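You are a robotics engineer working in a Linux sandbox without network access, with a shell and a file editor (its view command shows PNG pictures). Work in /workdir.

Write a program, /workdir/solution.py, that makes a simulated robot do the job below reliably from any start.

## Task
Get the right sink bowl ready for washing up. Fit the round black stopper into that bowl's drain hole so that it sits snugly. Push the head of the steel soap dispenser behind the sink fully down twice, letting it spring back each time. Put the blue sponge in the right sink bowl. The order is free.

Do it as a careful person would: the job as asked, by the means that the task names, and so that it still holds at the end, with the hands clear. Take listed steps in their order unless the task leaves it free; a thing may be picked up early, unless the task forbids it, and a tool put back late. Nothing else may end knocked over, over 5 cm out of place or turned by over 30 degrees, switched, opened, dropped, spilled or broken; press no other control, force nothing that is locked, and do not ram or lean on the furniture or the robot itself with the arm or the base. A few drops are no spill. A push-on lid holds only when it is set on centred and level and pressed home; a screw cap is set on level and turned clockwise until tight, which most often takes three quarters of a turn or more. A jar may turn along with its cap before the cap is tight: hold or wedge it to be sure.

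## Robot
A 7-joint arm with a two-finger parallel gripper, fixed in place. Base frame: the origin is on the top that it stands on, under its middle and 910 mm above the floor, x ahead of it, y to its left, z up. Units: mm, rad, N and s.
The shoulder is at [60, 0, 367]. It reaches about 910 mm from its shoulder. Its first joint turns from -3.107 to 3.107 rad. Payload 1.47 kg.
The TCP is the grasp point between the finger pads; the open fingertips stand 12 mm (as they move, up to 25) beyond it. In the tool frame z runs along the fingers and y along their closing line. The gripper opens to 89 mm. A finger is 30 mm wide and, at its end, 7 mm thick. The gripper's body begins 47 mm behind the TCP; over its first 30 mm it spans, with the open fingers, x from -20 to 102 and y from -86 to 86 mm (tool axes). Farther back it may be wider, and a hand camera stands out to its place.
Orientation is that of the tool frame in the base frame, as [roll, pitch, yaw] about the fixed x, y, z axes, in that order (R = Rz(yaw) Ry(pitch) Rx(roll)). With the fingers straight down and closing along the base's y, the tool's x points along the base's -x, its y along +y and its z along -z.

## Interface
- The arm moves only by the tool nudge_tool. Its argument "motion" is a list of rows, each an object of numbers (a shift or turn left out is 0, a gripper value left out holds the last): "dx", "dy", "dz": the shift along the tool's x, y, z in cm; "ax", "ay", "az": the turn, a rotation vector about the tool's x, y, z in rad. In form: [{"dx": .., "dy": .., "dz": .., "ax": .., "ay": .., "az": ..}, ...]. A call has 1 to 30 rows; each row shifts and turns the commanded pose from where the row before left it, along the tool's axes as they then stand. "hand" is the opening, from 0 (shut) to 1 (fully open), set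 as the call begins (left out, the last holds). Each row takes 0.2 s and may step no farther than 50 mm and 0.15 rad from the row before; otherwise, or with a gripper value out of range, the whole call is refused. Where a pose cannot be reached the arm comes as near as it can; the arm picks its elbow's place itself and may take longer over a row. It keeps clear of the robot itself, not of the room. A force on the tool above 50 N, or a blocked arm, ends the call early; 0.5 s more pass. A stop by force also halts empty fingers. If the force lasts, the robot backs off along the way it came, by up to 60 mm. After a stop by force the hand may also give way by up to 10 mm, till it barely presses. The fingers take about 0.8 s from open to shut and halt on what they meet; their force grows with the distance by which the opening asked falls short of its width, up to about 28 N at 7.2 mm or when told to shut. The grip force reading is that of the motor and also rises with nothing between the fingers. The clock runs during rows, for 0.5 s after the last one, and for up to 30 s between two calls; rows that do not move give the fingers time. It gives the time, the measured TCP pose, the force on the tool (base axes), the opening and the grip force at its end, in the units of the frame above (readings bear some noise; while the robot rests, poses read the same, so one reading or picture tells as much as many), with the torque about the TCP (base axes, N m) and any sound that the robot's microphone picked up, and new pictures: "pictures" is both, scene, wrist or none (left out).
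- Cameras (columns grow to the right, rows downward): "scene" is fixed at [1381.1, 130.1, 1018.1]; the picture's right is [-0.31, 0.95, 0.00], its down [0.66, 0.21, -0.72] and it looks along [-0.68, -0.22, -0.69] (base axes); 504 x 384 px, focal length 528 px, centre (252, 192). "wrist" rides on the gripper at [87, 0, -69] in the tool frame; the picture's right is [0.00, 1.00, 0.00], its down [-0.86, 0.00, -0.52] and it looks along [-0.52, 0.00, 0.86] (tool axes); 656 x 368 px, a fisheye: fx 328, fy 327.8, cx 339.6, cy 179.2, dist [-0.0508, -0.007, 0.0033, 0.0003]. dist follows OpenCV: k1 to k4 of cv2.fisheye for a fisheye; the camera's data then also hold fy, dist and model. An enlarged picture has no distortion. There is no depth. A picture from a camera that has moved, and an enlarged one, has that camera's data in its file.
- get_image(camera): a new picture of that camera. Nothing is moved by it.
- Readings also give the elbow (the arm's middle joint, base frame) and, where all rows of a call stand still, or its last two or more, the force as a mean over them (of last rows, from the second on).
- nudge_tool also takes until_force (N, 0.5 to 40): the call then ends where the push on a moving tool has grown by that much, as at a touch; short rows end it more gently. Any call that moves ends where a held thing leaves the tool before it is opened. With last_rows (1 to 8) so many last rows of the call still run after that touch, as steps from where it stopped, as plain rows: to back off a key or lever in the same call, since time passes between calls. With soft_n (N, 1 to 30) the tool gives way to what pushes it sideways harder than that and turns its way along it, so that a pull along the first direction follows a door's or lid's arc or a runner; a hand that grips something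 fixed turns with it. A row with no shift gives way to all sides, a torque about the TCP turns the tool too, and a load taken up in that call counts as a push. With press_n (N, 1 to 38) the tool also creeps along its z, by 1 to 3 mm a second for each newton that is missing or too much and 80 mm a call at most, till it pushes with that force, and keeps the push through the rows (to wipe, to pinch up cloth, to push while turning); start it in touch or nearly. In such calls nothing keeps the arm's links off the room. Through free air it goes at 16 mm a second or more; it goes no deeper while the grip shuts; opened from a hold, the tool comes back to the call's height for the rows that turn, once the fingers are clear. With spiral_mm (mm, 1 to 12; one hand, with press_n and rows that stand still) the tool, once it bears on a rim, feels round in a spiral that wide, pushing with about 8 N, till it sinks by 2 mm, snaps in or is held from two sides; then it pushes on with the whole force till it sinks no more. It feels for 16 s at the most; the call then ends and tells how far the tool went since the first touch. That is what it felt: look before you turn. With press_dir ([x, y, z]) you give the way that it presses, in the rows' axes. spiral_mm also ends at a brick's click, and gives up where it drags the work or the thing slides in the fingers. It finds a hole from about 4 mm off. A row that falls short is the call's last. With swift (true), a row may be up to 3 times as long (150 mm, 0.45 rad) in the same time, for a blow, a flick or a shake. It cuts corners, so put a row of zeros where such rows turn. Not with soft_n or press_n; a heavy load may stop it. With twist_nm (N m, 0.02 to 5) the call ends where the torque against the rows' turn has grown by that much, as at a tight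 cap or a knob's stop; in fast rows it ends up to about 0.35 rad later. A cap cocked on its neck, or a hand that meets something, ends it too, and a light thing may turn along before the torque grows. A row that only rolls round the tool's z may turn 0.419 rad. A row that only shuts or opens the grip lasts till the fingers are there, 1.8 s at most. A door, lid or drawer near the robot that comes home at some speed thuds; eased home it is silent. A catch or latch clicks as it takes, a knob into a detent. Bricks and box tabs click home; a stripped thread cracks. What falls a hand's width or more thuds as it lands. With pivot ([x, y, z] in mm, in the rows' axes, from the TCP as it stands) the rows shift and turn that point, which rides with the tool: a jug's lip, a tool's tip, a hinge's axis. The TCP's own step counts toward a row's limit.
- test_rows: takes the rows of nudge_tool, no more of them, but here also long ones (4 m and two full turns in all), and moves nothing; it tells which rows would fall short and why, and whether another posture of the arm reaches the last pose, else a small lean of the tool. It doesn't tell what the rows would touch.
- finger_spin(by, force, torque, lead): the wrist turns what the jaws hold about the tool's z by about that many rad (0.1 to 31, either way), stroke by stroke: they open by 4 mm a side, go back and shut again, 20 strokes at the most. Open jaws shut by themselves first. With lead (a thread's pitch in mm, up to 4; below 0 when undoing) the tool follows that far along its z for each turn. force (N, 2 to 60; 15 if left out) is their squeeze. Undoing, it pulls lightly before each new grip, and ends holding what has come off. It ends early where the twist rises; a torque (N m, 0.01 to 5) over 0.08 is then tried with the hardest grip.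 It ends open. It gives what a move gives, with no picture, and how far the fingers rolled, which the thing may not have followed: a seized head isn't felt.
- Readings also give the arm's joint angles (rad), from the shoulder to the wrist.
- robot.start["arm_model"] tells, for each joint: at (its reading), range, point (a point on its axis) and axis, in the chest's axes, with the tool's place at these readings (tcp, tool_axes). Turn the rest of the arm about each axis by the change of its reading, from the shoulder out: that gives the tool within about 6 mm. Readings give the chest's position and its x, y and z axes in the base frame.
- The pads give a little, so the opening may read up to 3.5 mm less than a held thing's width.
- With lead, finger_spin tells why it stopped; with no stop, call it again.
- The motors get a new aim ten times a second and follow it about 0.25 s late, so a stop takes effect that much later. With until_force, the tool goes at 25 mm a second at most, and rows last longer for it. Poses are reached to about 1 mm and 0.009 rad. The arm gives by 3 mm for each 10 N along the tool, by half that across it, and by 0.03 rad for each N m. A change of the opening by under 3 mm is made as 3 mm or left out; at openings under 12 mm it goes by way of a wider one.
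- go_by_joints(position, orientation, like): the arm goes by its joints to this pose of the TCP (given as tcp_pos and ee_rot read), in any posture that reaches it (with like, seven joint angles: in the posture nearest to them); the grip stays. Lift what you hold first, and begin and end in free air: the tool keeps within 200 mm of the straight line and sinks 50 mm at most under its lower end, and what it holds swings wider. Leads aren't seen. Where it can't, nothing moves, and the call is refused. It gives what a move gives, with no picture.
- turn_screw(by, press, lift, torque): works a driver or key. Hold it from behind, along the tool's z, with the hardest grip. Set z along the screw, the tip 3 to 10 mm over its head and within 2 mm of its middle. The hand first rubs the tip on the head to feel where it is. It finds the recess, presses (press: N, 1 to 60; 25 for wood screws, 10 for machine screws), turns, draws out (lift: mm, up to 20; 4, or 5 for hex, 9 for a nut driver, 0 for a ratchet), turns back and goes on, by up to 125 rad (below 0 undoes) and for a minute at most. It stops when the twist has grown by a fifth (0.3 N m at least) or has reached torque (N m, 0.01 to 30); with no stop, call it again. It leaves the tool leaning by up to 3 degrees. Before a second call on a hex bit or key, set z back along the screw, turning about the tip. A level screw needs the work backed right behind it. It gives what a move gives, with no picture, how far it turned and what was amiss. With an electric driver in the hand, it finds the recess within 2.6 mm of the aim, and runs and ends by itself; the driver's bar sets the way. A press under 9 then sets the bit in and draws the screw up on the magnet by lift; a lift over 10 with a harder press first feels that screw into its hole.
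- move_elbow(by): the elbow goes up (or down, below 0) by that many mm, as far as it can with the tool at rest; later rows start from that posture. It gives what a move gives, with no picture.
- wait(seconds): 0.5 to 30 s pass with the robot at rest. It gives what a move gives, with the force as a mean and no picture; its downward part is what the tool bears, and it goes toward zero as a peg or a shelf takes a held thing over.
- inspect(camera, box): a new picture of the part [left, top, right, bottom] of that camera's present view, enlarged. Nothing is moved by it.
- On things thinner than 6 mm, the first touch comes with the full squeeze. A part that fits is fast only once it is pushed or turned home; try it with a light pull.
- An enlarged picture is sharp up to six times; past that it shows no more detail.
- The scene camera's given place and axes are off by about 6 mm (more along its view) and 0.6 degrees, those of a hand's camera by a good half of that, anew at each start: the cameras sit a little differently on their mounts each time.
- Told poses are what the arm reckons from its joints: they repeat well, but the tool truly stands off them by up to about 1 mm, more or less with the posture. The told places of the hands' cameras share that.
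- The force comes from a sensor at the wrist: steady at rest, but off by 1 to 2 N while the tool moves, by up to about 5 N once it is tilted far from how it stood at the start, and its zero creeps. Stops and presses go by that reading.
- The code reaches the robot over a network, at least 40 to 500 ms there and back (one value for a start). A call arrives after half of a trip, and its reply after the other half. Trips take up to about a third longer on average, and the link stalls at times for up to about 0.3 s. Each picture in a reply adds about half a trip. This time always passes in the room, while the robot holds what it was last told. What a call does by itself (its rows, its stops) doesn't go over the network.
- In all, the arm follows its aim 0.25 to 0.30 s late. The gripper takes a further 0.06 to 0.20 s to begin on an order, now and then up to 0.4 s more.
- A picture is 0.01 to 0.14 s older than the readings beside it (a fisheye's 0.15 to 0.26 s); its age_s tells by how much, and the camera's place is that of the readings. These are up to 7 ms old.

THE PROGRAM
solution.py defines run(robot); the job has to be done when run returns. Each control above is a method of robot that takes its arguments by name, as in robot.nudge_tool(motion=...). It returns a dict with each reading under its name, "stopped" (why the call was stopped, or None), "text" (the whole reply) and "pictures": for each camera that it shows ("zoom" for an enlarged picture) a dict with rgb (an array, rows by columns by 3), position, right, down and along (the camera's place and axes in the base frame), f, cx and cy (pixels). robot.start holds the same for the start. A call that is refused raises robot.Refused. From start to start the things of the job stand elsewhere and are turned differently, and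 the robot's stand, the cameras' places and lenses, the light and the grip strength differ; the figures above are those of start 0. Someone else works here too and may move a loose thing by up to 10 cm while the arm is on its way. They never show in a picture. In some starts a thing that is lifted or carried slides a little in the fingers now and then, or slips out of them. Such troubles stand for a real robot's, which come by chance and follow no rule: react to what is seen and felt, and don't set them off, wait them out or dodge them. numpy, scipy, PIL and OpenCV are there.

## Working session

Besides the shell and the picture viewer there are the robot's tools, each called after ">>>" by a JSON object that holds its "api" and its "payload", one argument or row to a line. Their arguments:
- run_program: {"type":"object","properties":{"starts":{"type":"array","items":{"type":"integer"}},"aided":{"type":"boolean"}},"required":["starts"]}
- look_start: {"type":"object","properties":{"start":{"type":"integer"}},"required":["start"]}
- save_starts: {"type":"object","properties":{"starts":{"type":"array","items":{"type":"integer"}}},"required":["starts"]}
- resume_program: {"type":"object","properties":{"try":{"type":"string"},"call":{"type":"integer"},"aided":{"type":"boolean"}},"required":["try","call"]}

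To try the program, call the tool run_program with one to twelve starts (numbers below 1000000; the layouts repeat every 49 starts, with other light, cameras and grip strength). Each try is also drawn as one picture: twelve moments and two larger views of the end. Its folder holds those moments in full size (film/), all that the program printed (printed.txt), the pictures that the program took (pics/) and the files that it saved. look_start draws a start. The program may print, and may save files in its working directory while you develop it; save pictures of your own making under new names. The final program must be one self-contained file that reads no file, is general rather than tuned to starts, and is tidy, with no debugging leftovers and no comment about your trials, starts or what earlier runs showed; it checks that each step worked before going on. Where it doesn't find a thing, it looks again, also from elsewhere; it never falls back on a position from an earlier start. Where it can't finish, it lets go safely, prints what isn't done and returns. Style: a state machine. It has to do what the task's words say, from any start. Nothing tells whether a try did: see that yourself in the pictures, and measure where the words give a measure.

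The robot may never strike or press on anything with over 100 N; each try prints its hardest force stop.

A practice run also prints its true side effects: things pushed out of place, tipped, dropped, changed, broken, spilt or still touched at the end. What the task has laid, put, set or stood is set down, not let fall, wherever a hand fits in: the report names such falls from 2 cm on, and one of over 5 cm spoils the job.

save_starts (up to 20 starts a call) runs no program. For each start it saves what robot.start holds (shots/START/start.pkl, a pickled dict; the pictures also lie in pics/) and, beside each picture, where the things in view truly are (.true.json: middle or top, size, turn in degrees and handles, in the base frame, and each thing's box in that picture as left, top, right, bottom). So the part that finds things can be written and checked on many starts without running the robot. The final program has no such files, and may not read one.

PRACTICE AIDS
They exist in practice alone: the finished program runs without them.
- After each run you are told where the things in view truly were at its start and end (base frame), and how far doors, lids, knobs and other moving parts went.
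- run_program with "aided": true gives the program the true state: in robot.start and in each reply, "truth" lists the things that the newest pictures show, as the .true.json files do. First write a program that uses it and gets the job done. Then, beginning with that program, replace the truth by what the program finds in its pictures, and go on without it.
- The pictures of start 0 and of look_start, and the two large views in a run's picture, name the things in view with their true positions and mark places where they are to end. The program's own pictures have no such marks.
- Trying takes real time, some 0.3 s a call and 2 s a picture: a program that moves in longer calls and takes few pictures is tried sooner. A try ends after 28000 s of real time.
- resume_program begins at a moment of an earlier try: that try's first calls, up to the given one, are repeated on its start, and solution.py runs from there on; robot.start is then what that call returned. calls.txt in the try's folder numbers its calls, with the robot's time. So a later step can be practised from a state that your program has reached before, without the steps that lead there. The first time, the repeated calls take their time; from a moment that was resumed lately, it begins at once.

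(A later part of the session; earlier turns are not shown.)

View /workdir/runs/033_start203/film.png

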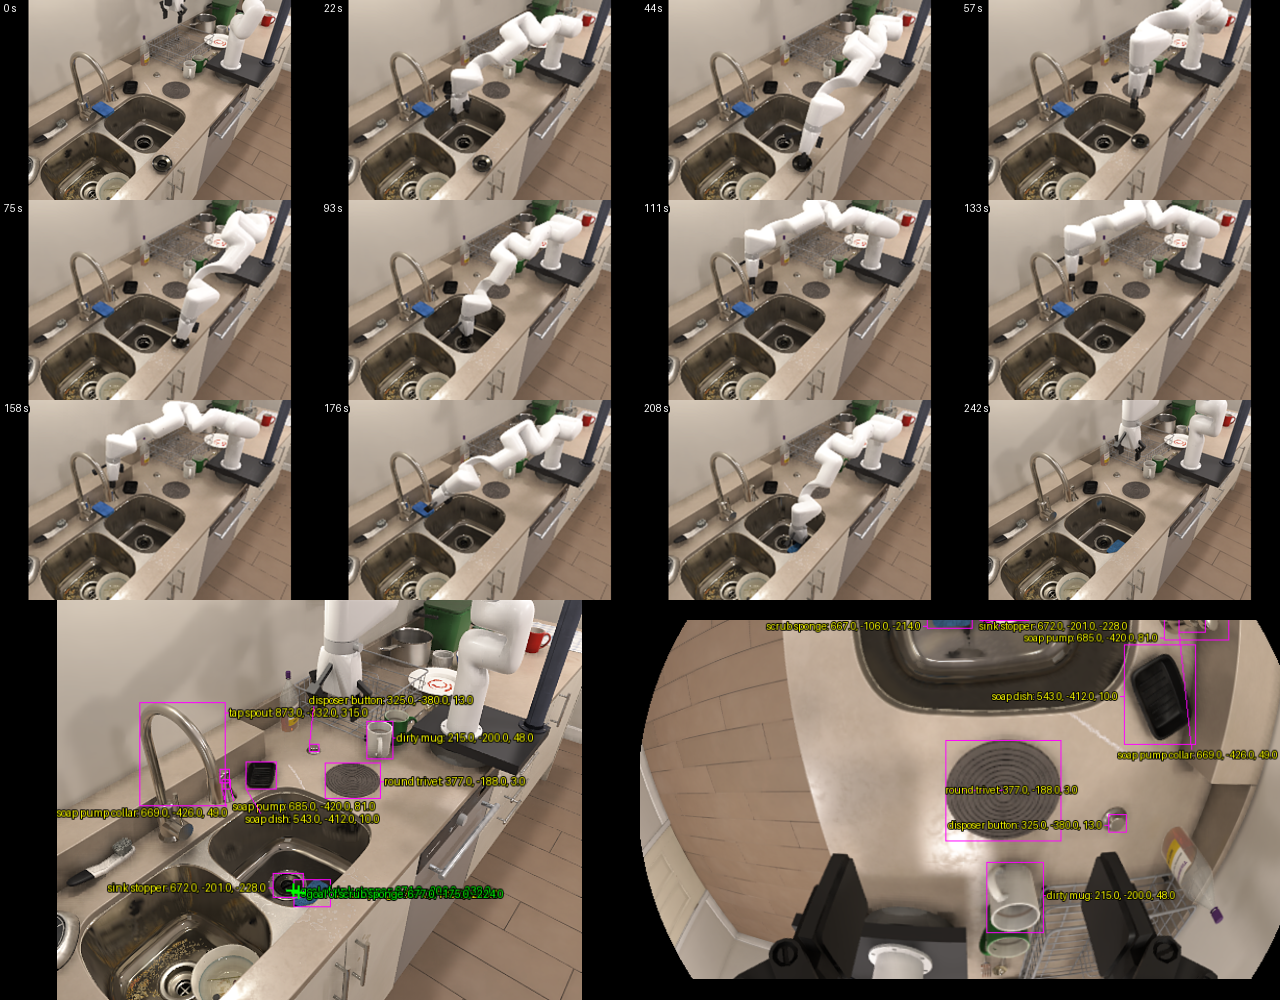

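```bash
cd /workdir && cp solution.py good_v033.py && sed -n '786p;1074p;1111p;1227p;1260p' solution.py && cat dev/drop2.py
```

```text
    poses = (Pose(sponge.centre + offset * sponge.length, yaw, outward(away, lean)).backed(tip_length(0))
                stops.append(start.at(room.spot(edge[0] - room.origin[0] - 20, room.FRONT_STRIP, edge[2])))
        if stopper is None or stopper.centre[2] > seat[2] + 3 or level_distance(stopper.centre, seat) > 7:
        if again is None or level_distance(view.onto(again.centre, sponge.centre[2]), sponge.centre) > 7:
            stops = [start.moved((0, 100, 10)), start.at(over), rest.at(over), rest.at(at_height(rest.p, 20))]

# ---- experiment: let the sponge fall at random points near the rim, again and again
_orig_carry = Job.carry_sponge
Job.PARTS = {"pump": ("find_pump", 1), "sponge": ("find_sponge", 14)}
_fp = Job.find_pump
def _find_pump(self):
    _fp(self); self.done.add('pump'); return 'next_part'
Job.find_pump = _find_pump
def _carry(self):
    arm, room = self.arm, self.room
    _S['drops'] = _S.get('drops', 0) + 1
    if _S['drops'] > 6: return _orig_carry(self)
    rng = np.random.default_rng(int(arm.pose.p[0] * 10) + _S['drops'])
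    y = rng.uniform(0, 90)
    if _S['drops'] == 1:
        a = arm.aim; d = np.array([0, 1., 0.1])
    else:
        g = self.sponge_grip
        a = sponge_pose(room.spot(0, 225, 35), np.pi / 2, g.offset, g.pitch, g.skew); d = np.array([0, -1., 0.1])
        if arm.aim.p[2] < 0: arm.move(*room.route(arm.aim, arm.aim.at(room.spot(0, 30, 60)), 48), step=25.)
        arm.move(a.at(room.spot(0, 30, 60)), a, step=25.)
    arm.move(a.moved(max(y - 15, 0.1) * d), step=22.)
    self.check_hold()
    arm.follow(arm.aim.path(a.moved(130 * d), 22, 0.1), hand=0.9)
    arm.rest(2.0); arm.view('scene')
    _p('DROP at', y, '->', _S['truth'].get('scrub sponge'))
    raise Setback('dropped')
Job.carry_sponge = _carry
```

```bash
cd /workdir && cmp solution.py good_v033.py && echo same && wc -l solution.py && grep -n -i -E "truth|open\(|pickle|debug|imwrite|start [0-9]" solution.py; cat solution.py | head -420
```

```text
same
1301 solution.py
"""Ready the right sink bowl: seat the stopper, pump the soap twice, lay the sponge in.

Units are mm, rad and N, in the robot's base frame; the counter top is z = 0.
"""
from collections import Counter, namedtuple
from itertools import product

import cv2
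import numpy as np
from scipy.ndimage import gaussian_filter, gaussian_filter1d, map_coordinates, maximum_filter
from scipy.optimize import least_squares
from scipy.spatial.transform import Rotation

UP = np.array([0.0, 0.0, 1.0])

# The arm and its hand.
SHOULDER = np.array([60.0, 0.0, 367.0])
WRIST_BACK, WRIST_SIDE = 246.6, 76.0    # the wrist centre: behind the TCP, off the tool's axis
MAX_SPAN = 638.0                        # shoulder to wrist centre, a little short of stretched
MAX_TURN = 2.5                          # the hand's heading, either side of "camera outward"
FULL_GAP = 88.8
FINGER_WIDTH = 30.0
PAD_CORNER = 13.0                       # from the middle of a pad's end
CAMERA = np.array([87.0, 0.0, -69.0])   # in the tool frame
CAMERA_SLANT = 0.545                    # between the camera's axis and the fingers

# The things. An outline is a rounded rectangle (a circle where both halves are 0) that lies
# `height` over the middle of the thing's top; it is darker inside (sign 1) or outside (-1).
Outline = namedtuple("Outline", "half_x half_y radius height sign", defaults=[1])
BOWL_FLOOR, FLANGE_TOP = -224.0, -223.3
DRAIN_HOLE, DRAIN_FLANGE = Outline(0, 0, 43.0, 0), Outline(0, 0, 56.0, 0)
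STOPPER_RINGS = [Outline(0, 0, 44.5, 0),            # its rim,
                 Outline(0, 0, 38.1, -1.3, -1),     # its steel face
                 Outline(0, 0, 22.0, -6.0)]         # and the cup in its middle
STOPPER_HEIGHT = 15.5
PLUG_WIDTH = 75.0                       # of the stopper's body, under its rim
STAND_TURN = 1.62                       # from lying on its face to where it tips onto its base
RIM_THICKNESS = 2.8                     # seen at a slant, it makes the stopper seem farther off
SEATED_RIM = 2.2                        # the seated stopper's rim over the drain's flange
FIN_DEPTH, CUP_DEPTH = 2.0, 11.2        # under the rim: the fin's top, fingertips beside the fin
FIN_GAP = 8.8                           # the opening that straddles the fin inside the cup
PUMP_HEAD = Outline(0, 0, 11.5, 0)
PUMP_HEIGHT, PUMP_STROKE = 94.0, 14.0
SPONGE_TOP = Outline(47.5, 26.5, 9.0, 0)
SPONGE_LENGTH, SPONGE_WIDTH, SPONGE_HEIGHT = 113.0, 71.0, 20.0

# A way to hold a thing: the opening asked, the openings that show it is held, the one to let go.
Hold = namedtuple("Hold", "thing squeeze least most release")
FIN_HOLD = Hold("stopper", 0.0, 1.2, 6.0, FIN_GAP)
PLUG_HOLD = Hold("stopper", PLUG_WIDTH - 12, PLUG_WIDTH - 8, PLUG_WIDTH + 8, FULL_GAP)
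SPONGE_HOLD = Hold("sponge", 48.0, 40.0, SPONGE_WIDTH, 82.0)


# ---------------------------------------------------------------- geometry

def turn(vector):
    return Rotation.from_rotvec(vector).as_matrix()


def unit(vector):
    return vector / np.linalg.norm(vector, axis=-1, keepdims=True)


def heading(angle):
    return np.stack([np.cos(angle), np.sin(angle), 0.0 * angle], -1)


def wrap(angle):
    return (angle + np.pi) % (2 * np.pi) - np.pi


def bearing(point):
    """The direction in which a point lies from the shoulder."""
    return np.arctan2(point[1] - SHOULDER[1], point[0] - SHOULDER[0])


def at_height(point, z):
    return np.array([point[0], point[1], z], float)


def level_distance(a, b):
    return float(np.hypot(a[0] - b[0], a[1] - b[1]))


def beyond(points, half_x, half_y, radius):
    """The signed level distance from points to a rounded rectangle about the origin."""
    x, y = np.abs(points[..., 0]) - half_x, np.abs(points[..., 1]) - half_y
    return np.hypot(np.maximum(x, 0), np.maximum(y, 0)) + np.minimum(np.maximum(x, y), 0) - radius


def tipping(normal):
    """The rotation vector that tips the vertical onto a unit vector."""
    axis = np.cross(UP, normal)
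    size = np.linalg.norm(axis)
    return axis * np.arctan2(size, normal[2]) / max(size, 1e-9)


def outward(direction, angle):
    """The lean that swings hanging fingers by an angle towards a compass direction."""
    return np.cross(heading(direction), UP) * angle


def tip_length(gap):
    """How far the fingertips stand beyond the TCP at an opening."""
    return float(np.interp(gap, [0, 10, 40, 62, 75, 89], [24.7, 25.2, 23.7, 21.0, 17.5, 12.3]))


class Pose:
    """A tool pose: fingers down with the camera towards `yaw`, then tipped by `lean`."""

    def __init__(self, position, yaw, lean=(0.0, 0.0, 0.0)):
        self.p = np.array(position, float)
        self.yaw = bearing(self.p) + wrap(yaw - bearing(self.p))
        self.lean = np.array(lean, float)
        upright = np.stack([heading(yaw), heading(yaw - np.pi / 2), -UP], 1)
        self.R = turn(self.lean) @ upright
        self.axis = self.R[:, 2]

    @classmethod
    def from_matrix(cls, position, matrix):
        lean = tipping(-matrix[:, 2])
        side = turn(-lean) @ matrix[:, 0]
        return cls(position, np.arctan2(side[1], side[0]), lean)

    def at(self, position):
        return Pose(position, self.yaw, self.lean)

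    def moved(self, shift):
        return self.at(self.p + shift)

    def backed(self, distance):
        return self.moved(-distance * self.axis)

    def towards(self, other, share):
        return Pose(self.p + share * (other.p - self.p), self.yaw + share * (other.yaw - self.yaw),
                    self.lean + share * (other.lean - self.lean))

    def path(self, other, step, swing):
        """Evenly spaced poses from here to another pose, the last one included."""
        angle = np.hypot(other.yaw - self.yaw, 1.3 * np.linalg.norm(other.lean - self.lean))
        count = int(np.ceil(max(np.linalg.norm(other.p - self.p) / step, angle / swing, 1e-6)))
        return [self.towards(other, (i + 1) / count) for i in range(count)]

    def resembles(self, other):
        return np.linalg.norm(self.p - other.p) < 20 and np.abs(self.R - other.R).max() < 0.2

    def eye(self):
        return self.p + self.R @ CAMERA

    def wrist(self):
        """The wrist centre, which the arm keeps on the shoulder's side of the tool."""
        back = self.p - WRIST_BACK * self.axis
        inward = SHOULDER - back
        return back + WRIST_SIDE * unit(inward - (inward @ self.axis) * self.axis)

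    def in_reach(self):
        return (np.linalg.norm(self.wrist() - SHOULDER) <= MAX_SPAN
                and abs(self.yaw - bearing(self.p)) <= MAX_TURN)


def viewpoint(target, distance, yaw, lean=(0.0, 0.0, 0.0), rise=0.2):
    """The pose from which the hand camera sees a point `rise` above its picture's middle."""
    pose = Pose(target, yaw, lean)
    slant = CAMERA_SLANT - rise
    return pose.moved(-pose.R @ (CAMERA + distance * np.array([-np.sin(slant), 0, np.cos(slant)])))


# ---------------------------------------------------------------- the room

def beads(start, end, radius):
    """Spheres (x, y, z, radius) strung along a line."""
    count = int(np.linalg.norm(np.subtract(end, start)) / max(0.7 * radius, 8.0)) + 2
    return np.c_[np.linspace(start, end, count), np.full(count, float(radius))]


def hand_spheres(gap):
    """The hand and the last link as spheres in the tool frame, less the very fingertips."""
    parts = [beads((0, 0, -120), (0, 0, -260), 42), beads(CAMERA, CAMERA, 20),
             beads(CAMERA, (40, 0, -118), 10), beads((-42, 0, -92), (-42, 0, -108), 19)]
    for side in (-1, 1):
        finger, knuckle = side * (gap / 2 + 7), (0, side * (46 + 0.37 * gap), -68)
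        root = (0, finger, tip_length(gap) - 45)
        parts += [beads((0, 26 * side, -70), (0, 22 * side, -140), 28),
                  beads(root, knuckle, 8), beads(knuckle, (0, 45 * side, -85), 8)]
        parts += [beads((x, finger, root[2]), (x, finger, root[2] + 28), 7) for x in (-8, 8)]
    return np.vstack(parts)


class Room:
    """The kitchen's fittings, laid out from the drain that the camera has found."""

    # Boxes (x0, x1, y0, y1, z0, z1), with x and y counted from the drain.
    FITTINGS = [(-900, 900, -500, -380, 0, 900),     # wall
                (-228, 900, -400, -281, 0, 98),      # ledge
                (176, 228, -258, -153, 0, 77),       # tap: knob
                (176, 228, -258, -200, 0, 105),      # tap: body
                (195, 209, -172, -157, 0, 172),      # tap: lever
                (186, 218, -246, -212, 0, 425),      # tap: riser
                (184, 220, -246, 12, 330, 425),      # tap: arch
                (184, 220, -28, 12, 220, 425),       # tap: spout
                (-196, -63, -274, -150, 0, 22),      # soap dish
                (-370, -322, -204, -154, 0, 22),     # disposer button
                (-900, -400, -400, 90, 0, 260)]      # dishes
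    BACK_STRIP = (-120, 150, -281, -170, 0, 100)     # kept clear until the pump is found
    STAND = (-300, 205, -150, 250, 0, 112)           # the robot's own plate, in the base frame
    FRONT_STRIP = 265.0                              # the middle of the counter before the bowls

    def __init__(self, drain):
        self.drain = np.array(drain, float)
        self.origin = at_height(drain, 0.0)
        self.middle = self.spot(4, 29, 0)            # of the right bowl
        self.seat = self.drain + SEATED_RIM * UP     # of the stopper's rim
        self.pump = None

    def spot(self, x, y, z):
        return self.origin + (x, y, z)

    def boxes(self):
        boxes = [np.add(box, np.repeat(self.origin, 2)) for box in self.FITTINGS] + [self.STAND]
        if self.pump is None:
            boxes.append(np.add(self.BACK_STRIP, np.repeat(self.origin, 2)))
        else:
            foot = np.repeat(at_height(self.pump, 0.0), 2)
            boxes += [foot + (-23, 23, -23, 23, 0, 25), foot + (-13, 13, -13, 13, 0, self.pump[2]),
                      foot + (0, 80, -6, 30, 70, self.pump[2])]
        return np.array(boxes, float)

    def inside_bowl(self, points):
        """The level distance from points to the right bowl's wall; negative outside it."""
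        local = np.asarray(points) - self.middle
        half = np.interp(local[..., 2], [-224, -214, -190, -25], [120, 136, 150, 175])
        corner = np.interp(local[..., 2], [-224, -25], [55, 98])
        return -beyond(local, half - corner, half + 7 - corner, corner)

    def ground(self, point):
        """The spot under a point, on the counter or on the right bowl's floor."""
        return at_height(point, BOWL_FLOOR if self.inside_bowl(at_height(point, 0.0)) > 0 else 0.0)

    def distance(self, points):
        """The distance from points to the nearest fitting."""
        wall, z = self.inside_bowl(points), points[:, 2]
        free = np.where(z > 0, np.hypot(np.maximum(wall, 0), z),
                        np.minimum(np.maximum(wall, z), z - BOWL_FLOOR))
        boxes = self.boxes()
        out = np.maximum(boxes[:, 0::2] - points[:, None], points[:, None] - boxes[:, 1::2])
        to_box = np.linalg.norm(np.maximum(out, 0), axis=2) + np.minimum(out.max(2), 0)
        return np.minimum(free, to_box.min(1))

    def in_sight(self, eye, target, radius):
        """Whether no fitting hides a point, or what lies within a radius of it, from an eye."""
        ends = target + radius * heading(np.arange(6) * np.pi / 3)
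        shares = np.linspace(50 / np.linalg.norm(eye - target), 1, 30)[:, None, None]
        return self.distance((ends + shares * (eye - ends)).reshape(-1, 3)).min() > 0

    def clearance(self, pose, hand):
        """The least room that the hand, the wrist and the forearm have in a pose."""
        wrist = pose.wrist()
        forearm = wrist + 130 * unit(SHOULDER + 120 * UP - wrist)
        hinge = 48 * unit(np.cross(pose.axis, SHOULDER - wrist))
        spheres = np.vstack([np.c_[hand[:, :3] @ pose.R.T + pose.p, hand[:, 3]],
                             beads(pose.p - WRIST_BACK * pose.axis, wrist, 48),
                             beads(wrist - hinge, wrist + hinge, 45), beads(wrist, forearm, 48)])
        return float((self.distance(spheres[:, :3]) - spheres[:, 3]).min())

    def first_free(self, poses, gap, margin):
        """The first pose that is in reach and has the margin of room, or None."""
        hand = hand_spheres(gap)
        return next((pose for pose in poses
                     if pose.in_reach() and self.clearance(pose, hand) >= margin), None)

    def route(self, start, goal, gap):
        """Waypoints to a goal: straight if that is free, else by way of the air over the bowl."""
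        hand = hand_spheres(gap)
        hub = Pose(self.spot(-40, 60, 150), (start.yaw + goal.yaw) / 2)
        leave = [[], [start.backed(70)], [start.at(at_height(start.p, max(start.p[2], 150)))],
                 [start.backed(40), start.at(hub.p)]]
        arrive = [[], [goal.backed(70)], [goal.at(at_height(goal.p, max(goal.p[2], 150)))],
                  [goal.at(hub.p), goal.backed(40)]]
        routes = sorted((a + via + b + [goal] for a, via, b in product(leave, ([], [hub]), arrive)),
                        key=len)
        wanted = min(20.0, self.clearance(start, hand) - 1, self.clearance(goal, hand) - 1)
        best, best_room = None, -np.inf
        for route in routes:
            poses = [pose for a, b in zip([start] + route, route) for pose in a.path(b, 25, 0.2)]
            room = min(self.clearance(pose, hand) for pose in poses)
            room -= 10 * sum(not pose.in_reach() for pose in poses)
            if room >= wanted:
                return route
            if room > best_room:
                best, best_room = route, room
        return best


# ---------------------------------------------------------------- vision

# The middle of a thing's top, its normal, the direction of its length (of the stopper: its
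# fin), and the share of its outlines that the picture's edges bear out.
Fit = namedtuple("Fit", "centre normal length support")


class View:
    """A picture with its camera, corrected by the camera's shift and turn on its mount."""

    def __init__(self, picture, camera="wrist", mount=np.zeros(6)):
        self.camera = camera
        left, _, right = np.linalg.svd(np.array([picture[k] for k in ("right", "down", "along")]))
        axes = left @ right
        self.origin = np.array(picture["position"], float) + axes.T @ mount[:3]
        self.axes = turn(mount[3:]).T @ axes
        self.focal = np.array([picture["f"], picture.get("fy", picture["f"])], float)
        self.middle = np.array([picture["cx"], picture["cy"]], float)
        self.fisheye = picture["dist"] if picture.get("model") == "fisheye" else None
        self.rgb = np.asarray(picture["rgb"], np.float32)
        self.size = np.array(self.rgb.shape[1::-1])
        self.grey = gaussian_filter(self.rgb.mean(2), 0.8)
        self.shade = np.log(self.grey + 12)
        red, _, blue = np.moveaxis(gaussian_filter(self.rgb, (1, 1, 0)), 2, 0)
        self.warmth = (red - blue) / (red + blue + 20)      # about -0.4 on the sponge

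    def bulge(self, angle):
        return 1 + sum(k * angle ** (2 * i + 2) for i, k in enumerate(self.fisheye))

    def pixels(self, points):
        local = (np.asarray(points, float) - self.origin) @ self.axes.T
        if self.fisheye is None:
            scale = 1 / np.maximum(local[..., 2], 1e-3)
        else:
            radius = np.maximum(np.hypot(local[..., 0], local[..., 1]), 1e-9)
            angle = np.minimum(np.arctan2(radius, local[..., 2]), 1.4)
            scale = angle * self.bulge(angle) / radius
        return self.middle + self.focal * local[..., :2] * scale[..., None]

    def sample(self, image, points):
        """The image's values where the points appear; NaN outside the picture."""
        uv = self.pixels(points) - 0.5
        return map_coordinates(image, [uv[..., 1], uv[..., 0]], order=1, cval=np.nan)

    def onto(self, point, z):
        """Where the line of sight through a point comes to a height."""
        sight = point - self.origin
        return self.origin + sight * (z - self.origin[2]) / sight[2]

    def box(self, point, radius):
        """The part of the picture that shows a ball, or None if its middle is not in view."""
        uv = self.pixels(point)
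        if (uv < 0).any() or (uv > self.size).any():
            return None
        half = max(radius * self.focal[0] / np.linalg.norm(point - self.origin), 12)
        return [int(v) for v in np.r_[np.maximum(uv - half, 0), np.minimum(uv + half, self.size)]]


def grid(centre, half_x, half_y, step, normal=UP):
    """Points of a plane, as rows along y and columns along x."""
    x, y = np.meshgrid(np.arange(-half_x, half_x + 1e-6, step), np.arange(-half_y, half_y + 1e-6, step))
    return centre + np.stack([x, y, 0 * x], -1) @ turn(tipping(normal)).T


def edge_field(plan, faint):
    """The edges of a plan view as complex numbers, of size 1 where they are well over `faint`."""
    dy, dx = np.gradient(gaussian_filter(plan, 0.8))
    slope = np.nan_to_num(dx + 1j * dy)
    return slope / np.hypot(np.abs(slope), faint)


def outline_scores(edges, step, outline, angle=0.0, signed=True):
    """How well the edges fit an outline about each pixel, with or without regard to its sign."""
    reach = step * (int((np.hypot(outline.half_x, outline.half_y) + outline.radius) / step) + 3)
    patch = grid(np.zeros(3), reach, reach, step) @ turn(angle * UP)
    distance = beyond(patch, *outline[:3]) / step
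    dy, dx = np.gradient(distance)
    weight = np.exp(-distance ** 2 / 1.3)
    power = 1 if signed else 2
    field = (outline.sign * edges) ** power
    kernel = weight / weight.sum() * np.exp(1j * power * np.arctan2(dy, dx))
    return sum(cv2.filter2D(np.float32(part(field)), -1, np.float32(part(kernel)),
                            borderType=cv2.BORDER_CONSTANT) for part in (np.real, np.imag))


def ring_scores(view, points, step, ring, normal=UP, faint=0.03, signed=True):
    """How well a ring of a thing fits, for the thing's top at each point of a grid."""
    plan = view.sample(view.shade, points + ring.height * normal)
    return outline_scores(edge_field(plan, faint), step, ring, signed=signed)


def peaks(scores, least, count):
    """The indices of the best local maxima of a score map."""
    tops = np.argwhere((scores == maximum_filter(scores, 15)) & (scores >= least))
    return sorted(map(tuple, tops), key=lambda top: -scores[top])[:count]


def fit_outlines(view, image, centre, frame, outlines, slack, widths=(3.0, 2.0, 1.2, 0.8)):
    """Fit a thing's outlines to the edges near them; `slack` is the tilt to be expected."""
    directions = heading(np.arange(96) * 2 * np.pi / 96)
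    state = np.r_[centre, np.zeros(3)]

    def axes(values):
        return frame @ turn(values[3:])

    def edge_rays(outline, width):
        half = np.array([outline.half_x, outline.half_y, 0])
        outside = directions * (1.3 * half + outline.radius)
        core = np.clip(outside, -half, half)
        radii = outline.radius + np.arange(-width - 0.5, width + 0.55, 0.1)
        spokes = core[:, None] + unit(outside - core)[:, None] * radii[:, None] + outline.height * UP
        spokes = state[:3] + spokes @ axes(state).T
        rise = outline.sign * gaussian_filter1d(view.sample(image, spokes), 2.0, axis=1, order=1)
        best = np.nan_to_num(rise).argmax(1)
        seen = np.isfinite(rise).all(1) & (best > 2) & (best < len(radii) - 3)
        return spokes[np.arange(len(spokes)), best][seen] - view.origin

    def misses(values, rays):
        eye = (view.origin - values[:3]) @ axes(values)
        local = [ray @ axes(values) for ray in rays]
        return [beyond(eye + ray * ((outline.height - eye[2]) / ray[:, 2:]), *outline[:3])
                for outline, ray in zip(outlines, local)]

    support = 0.0
    for width in widths:
        rays = [edge_rays(outline, width) for outline in outlines]
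        if sum(len(ray) for ray in rays) < 20:
```

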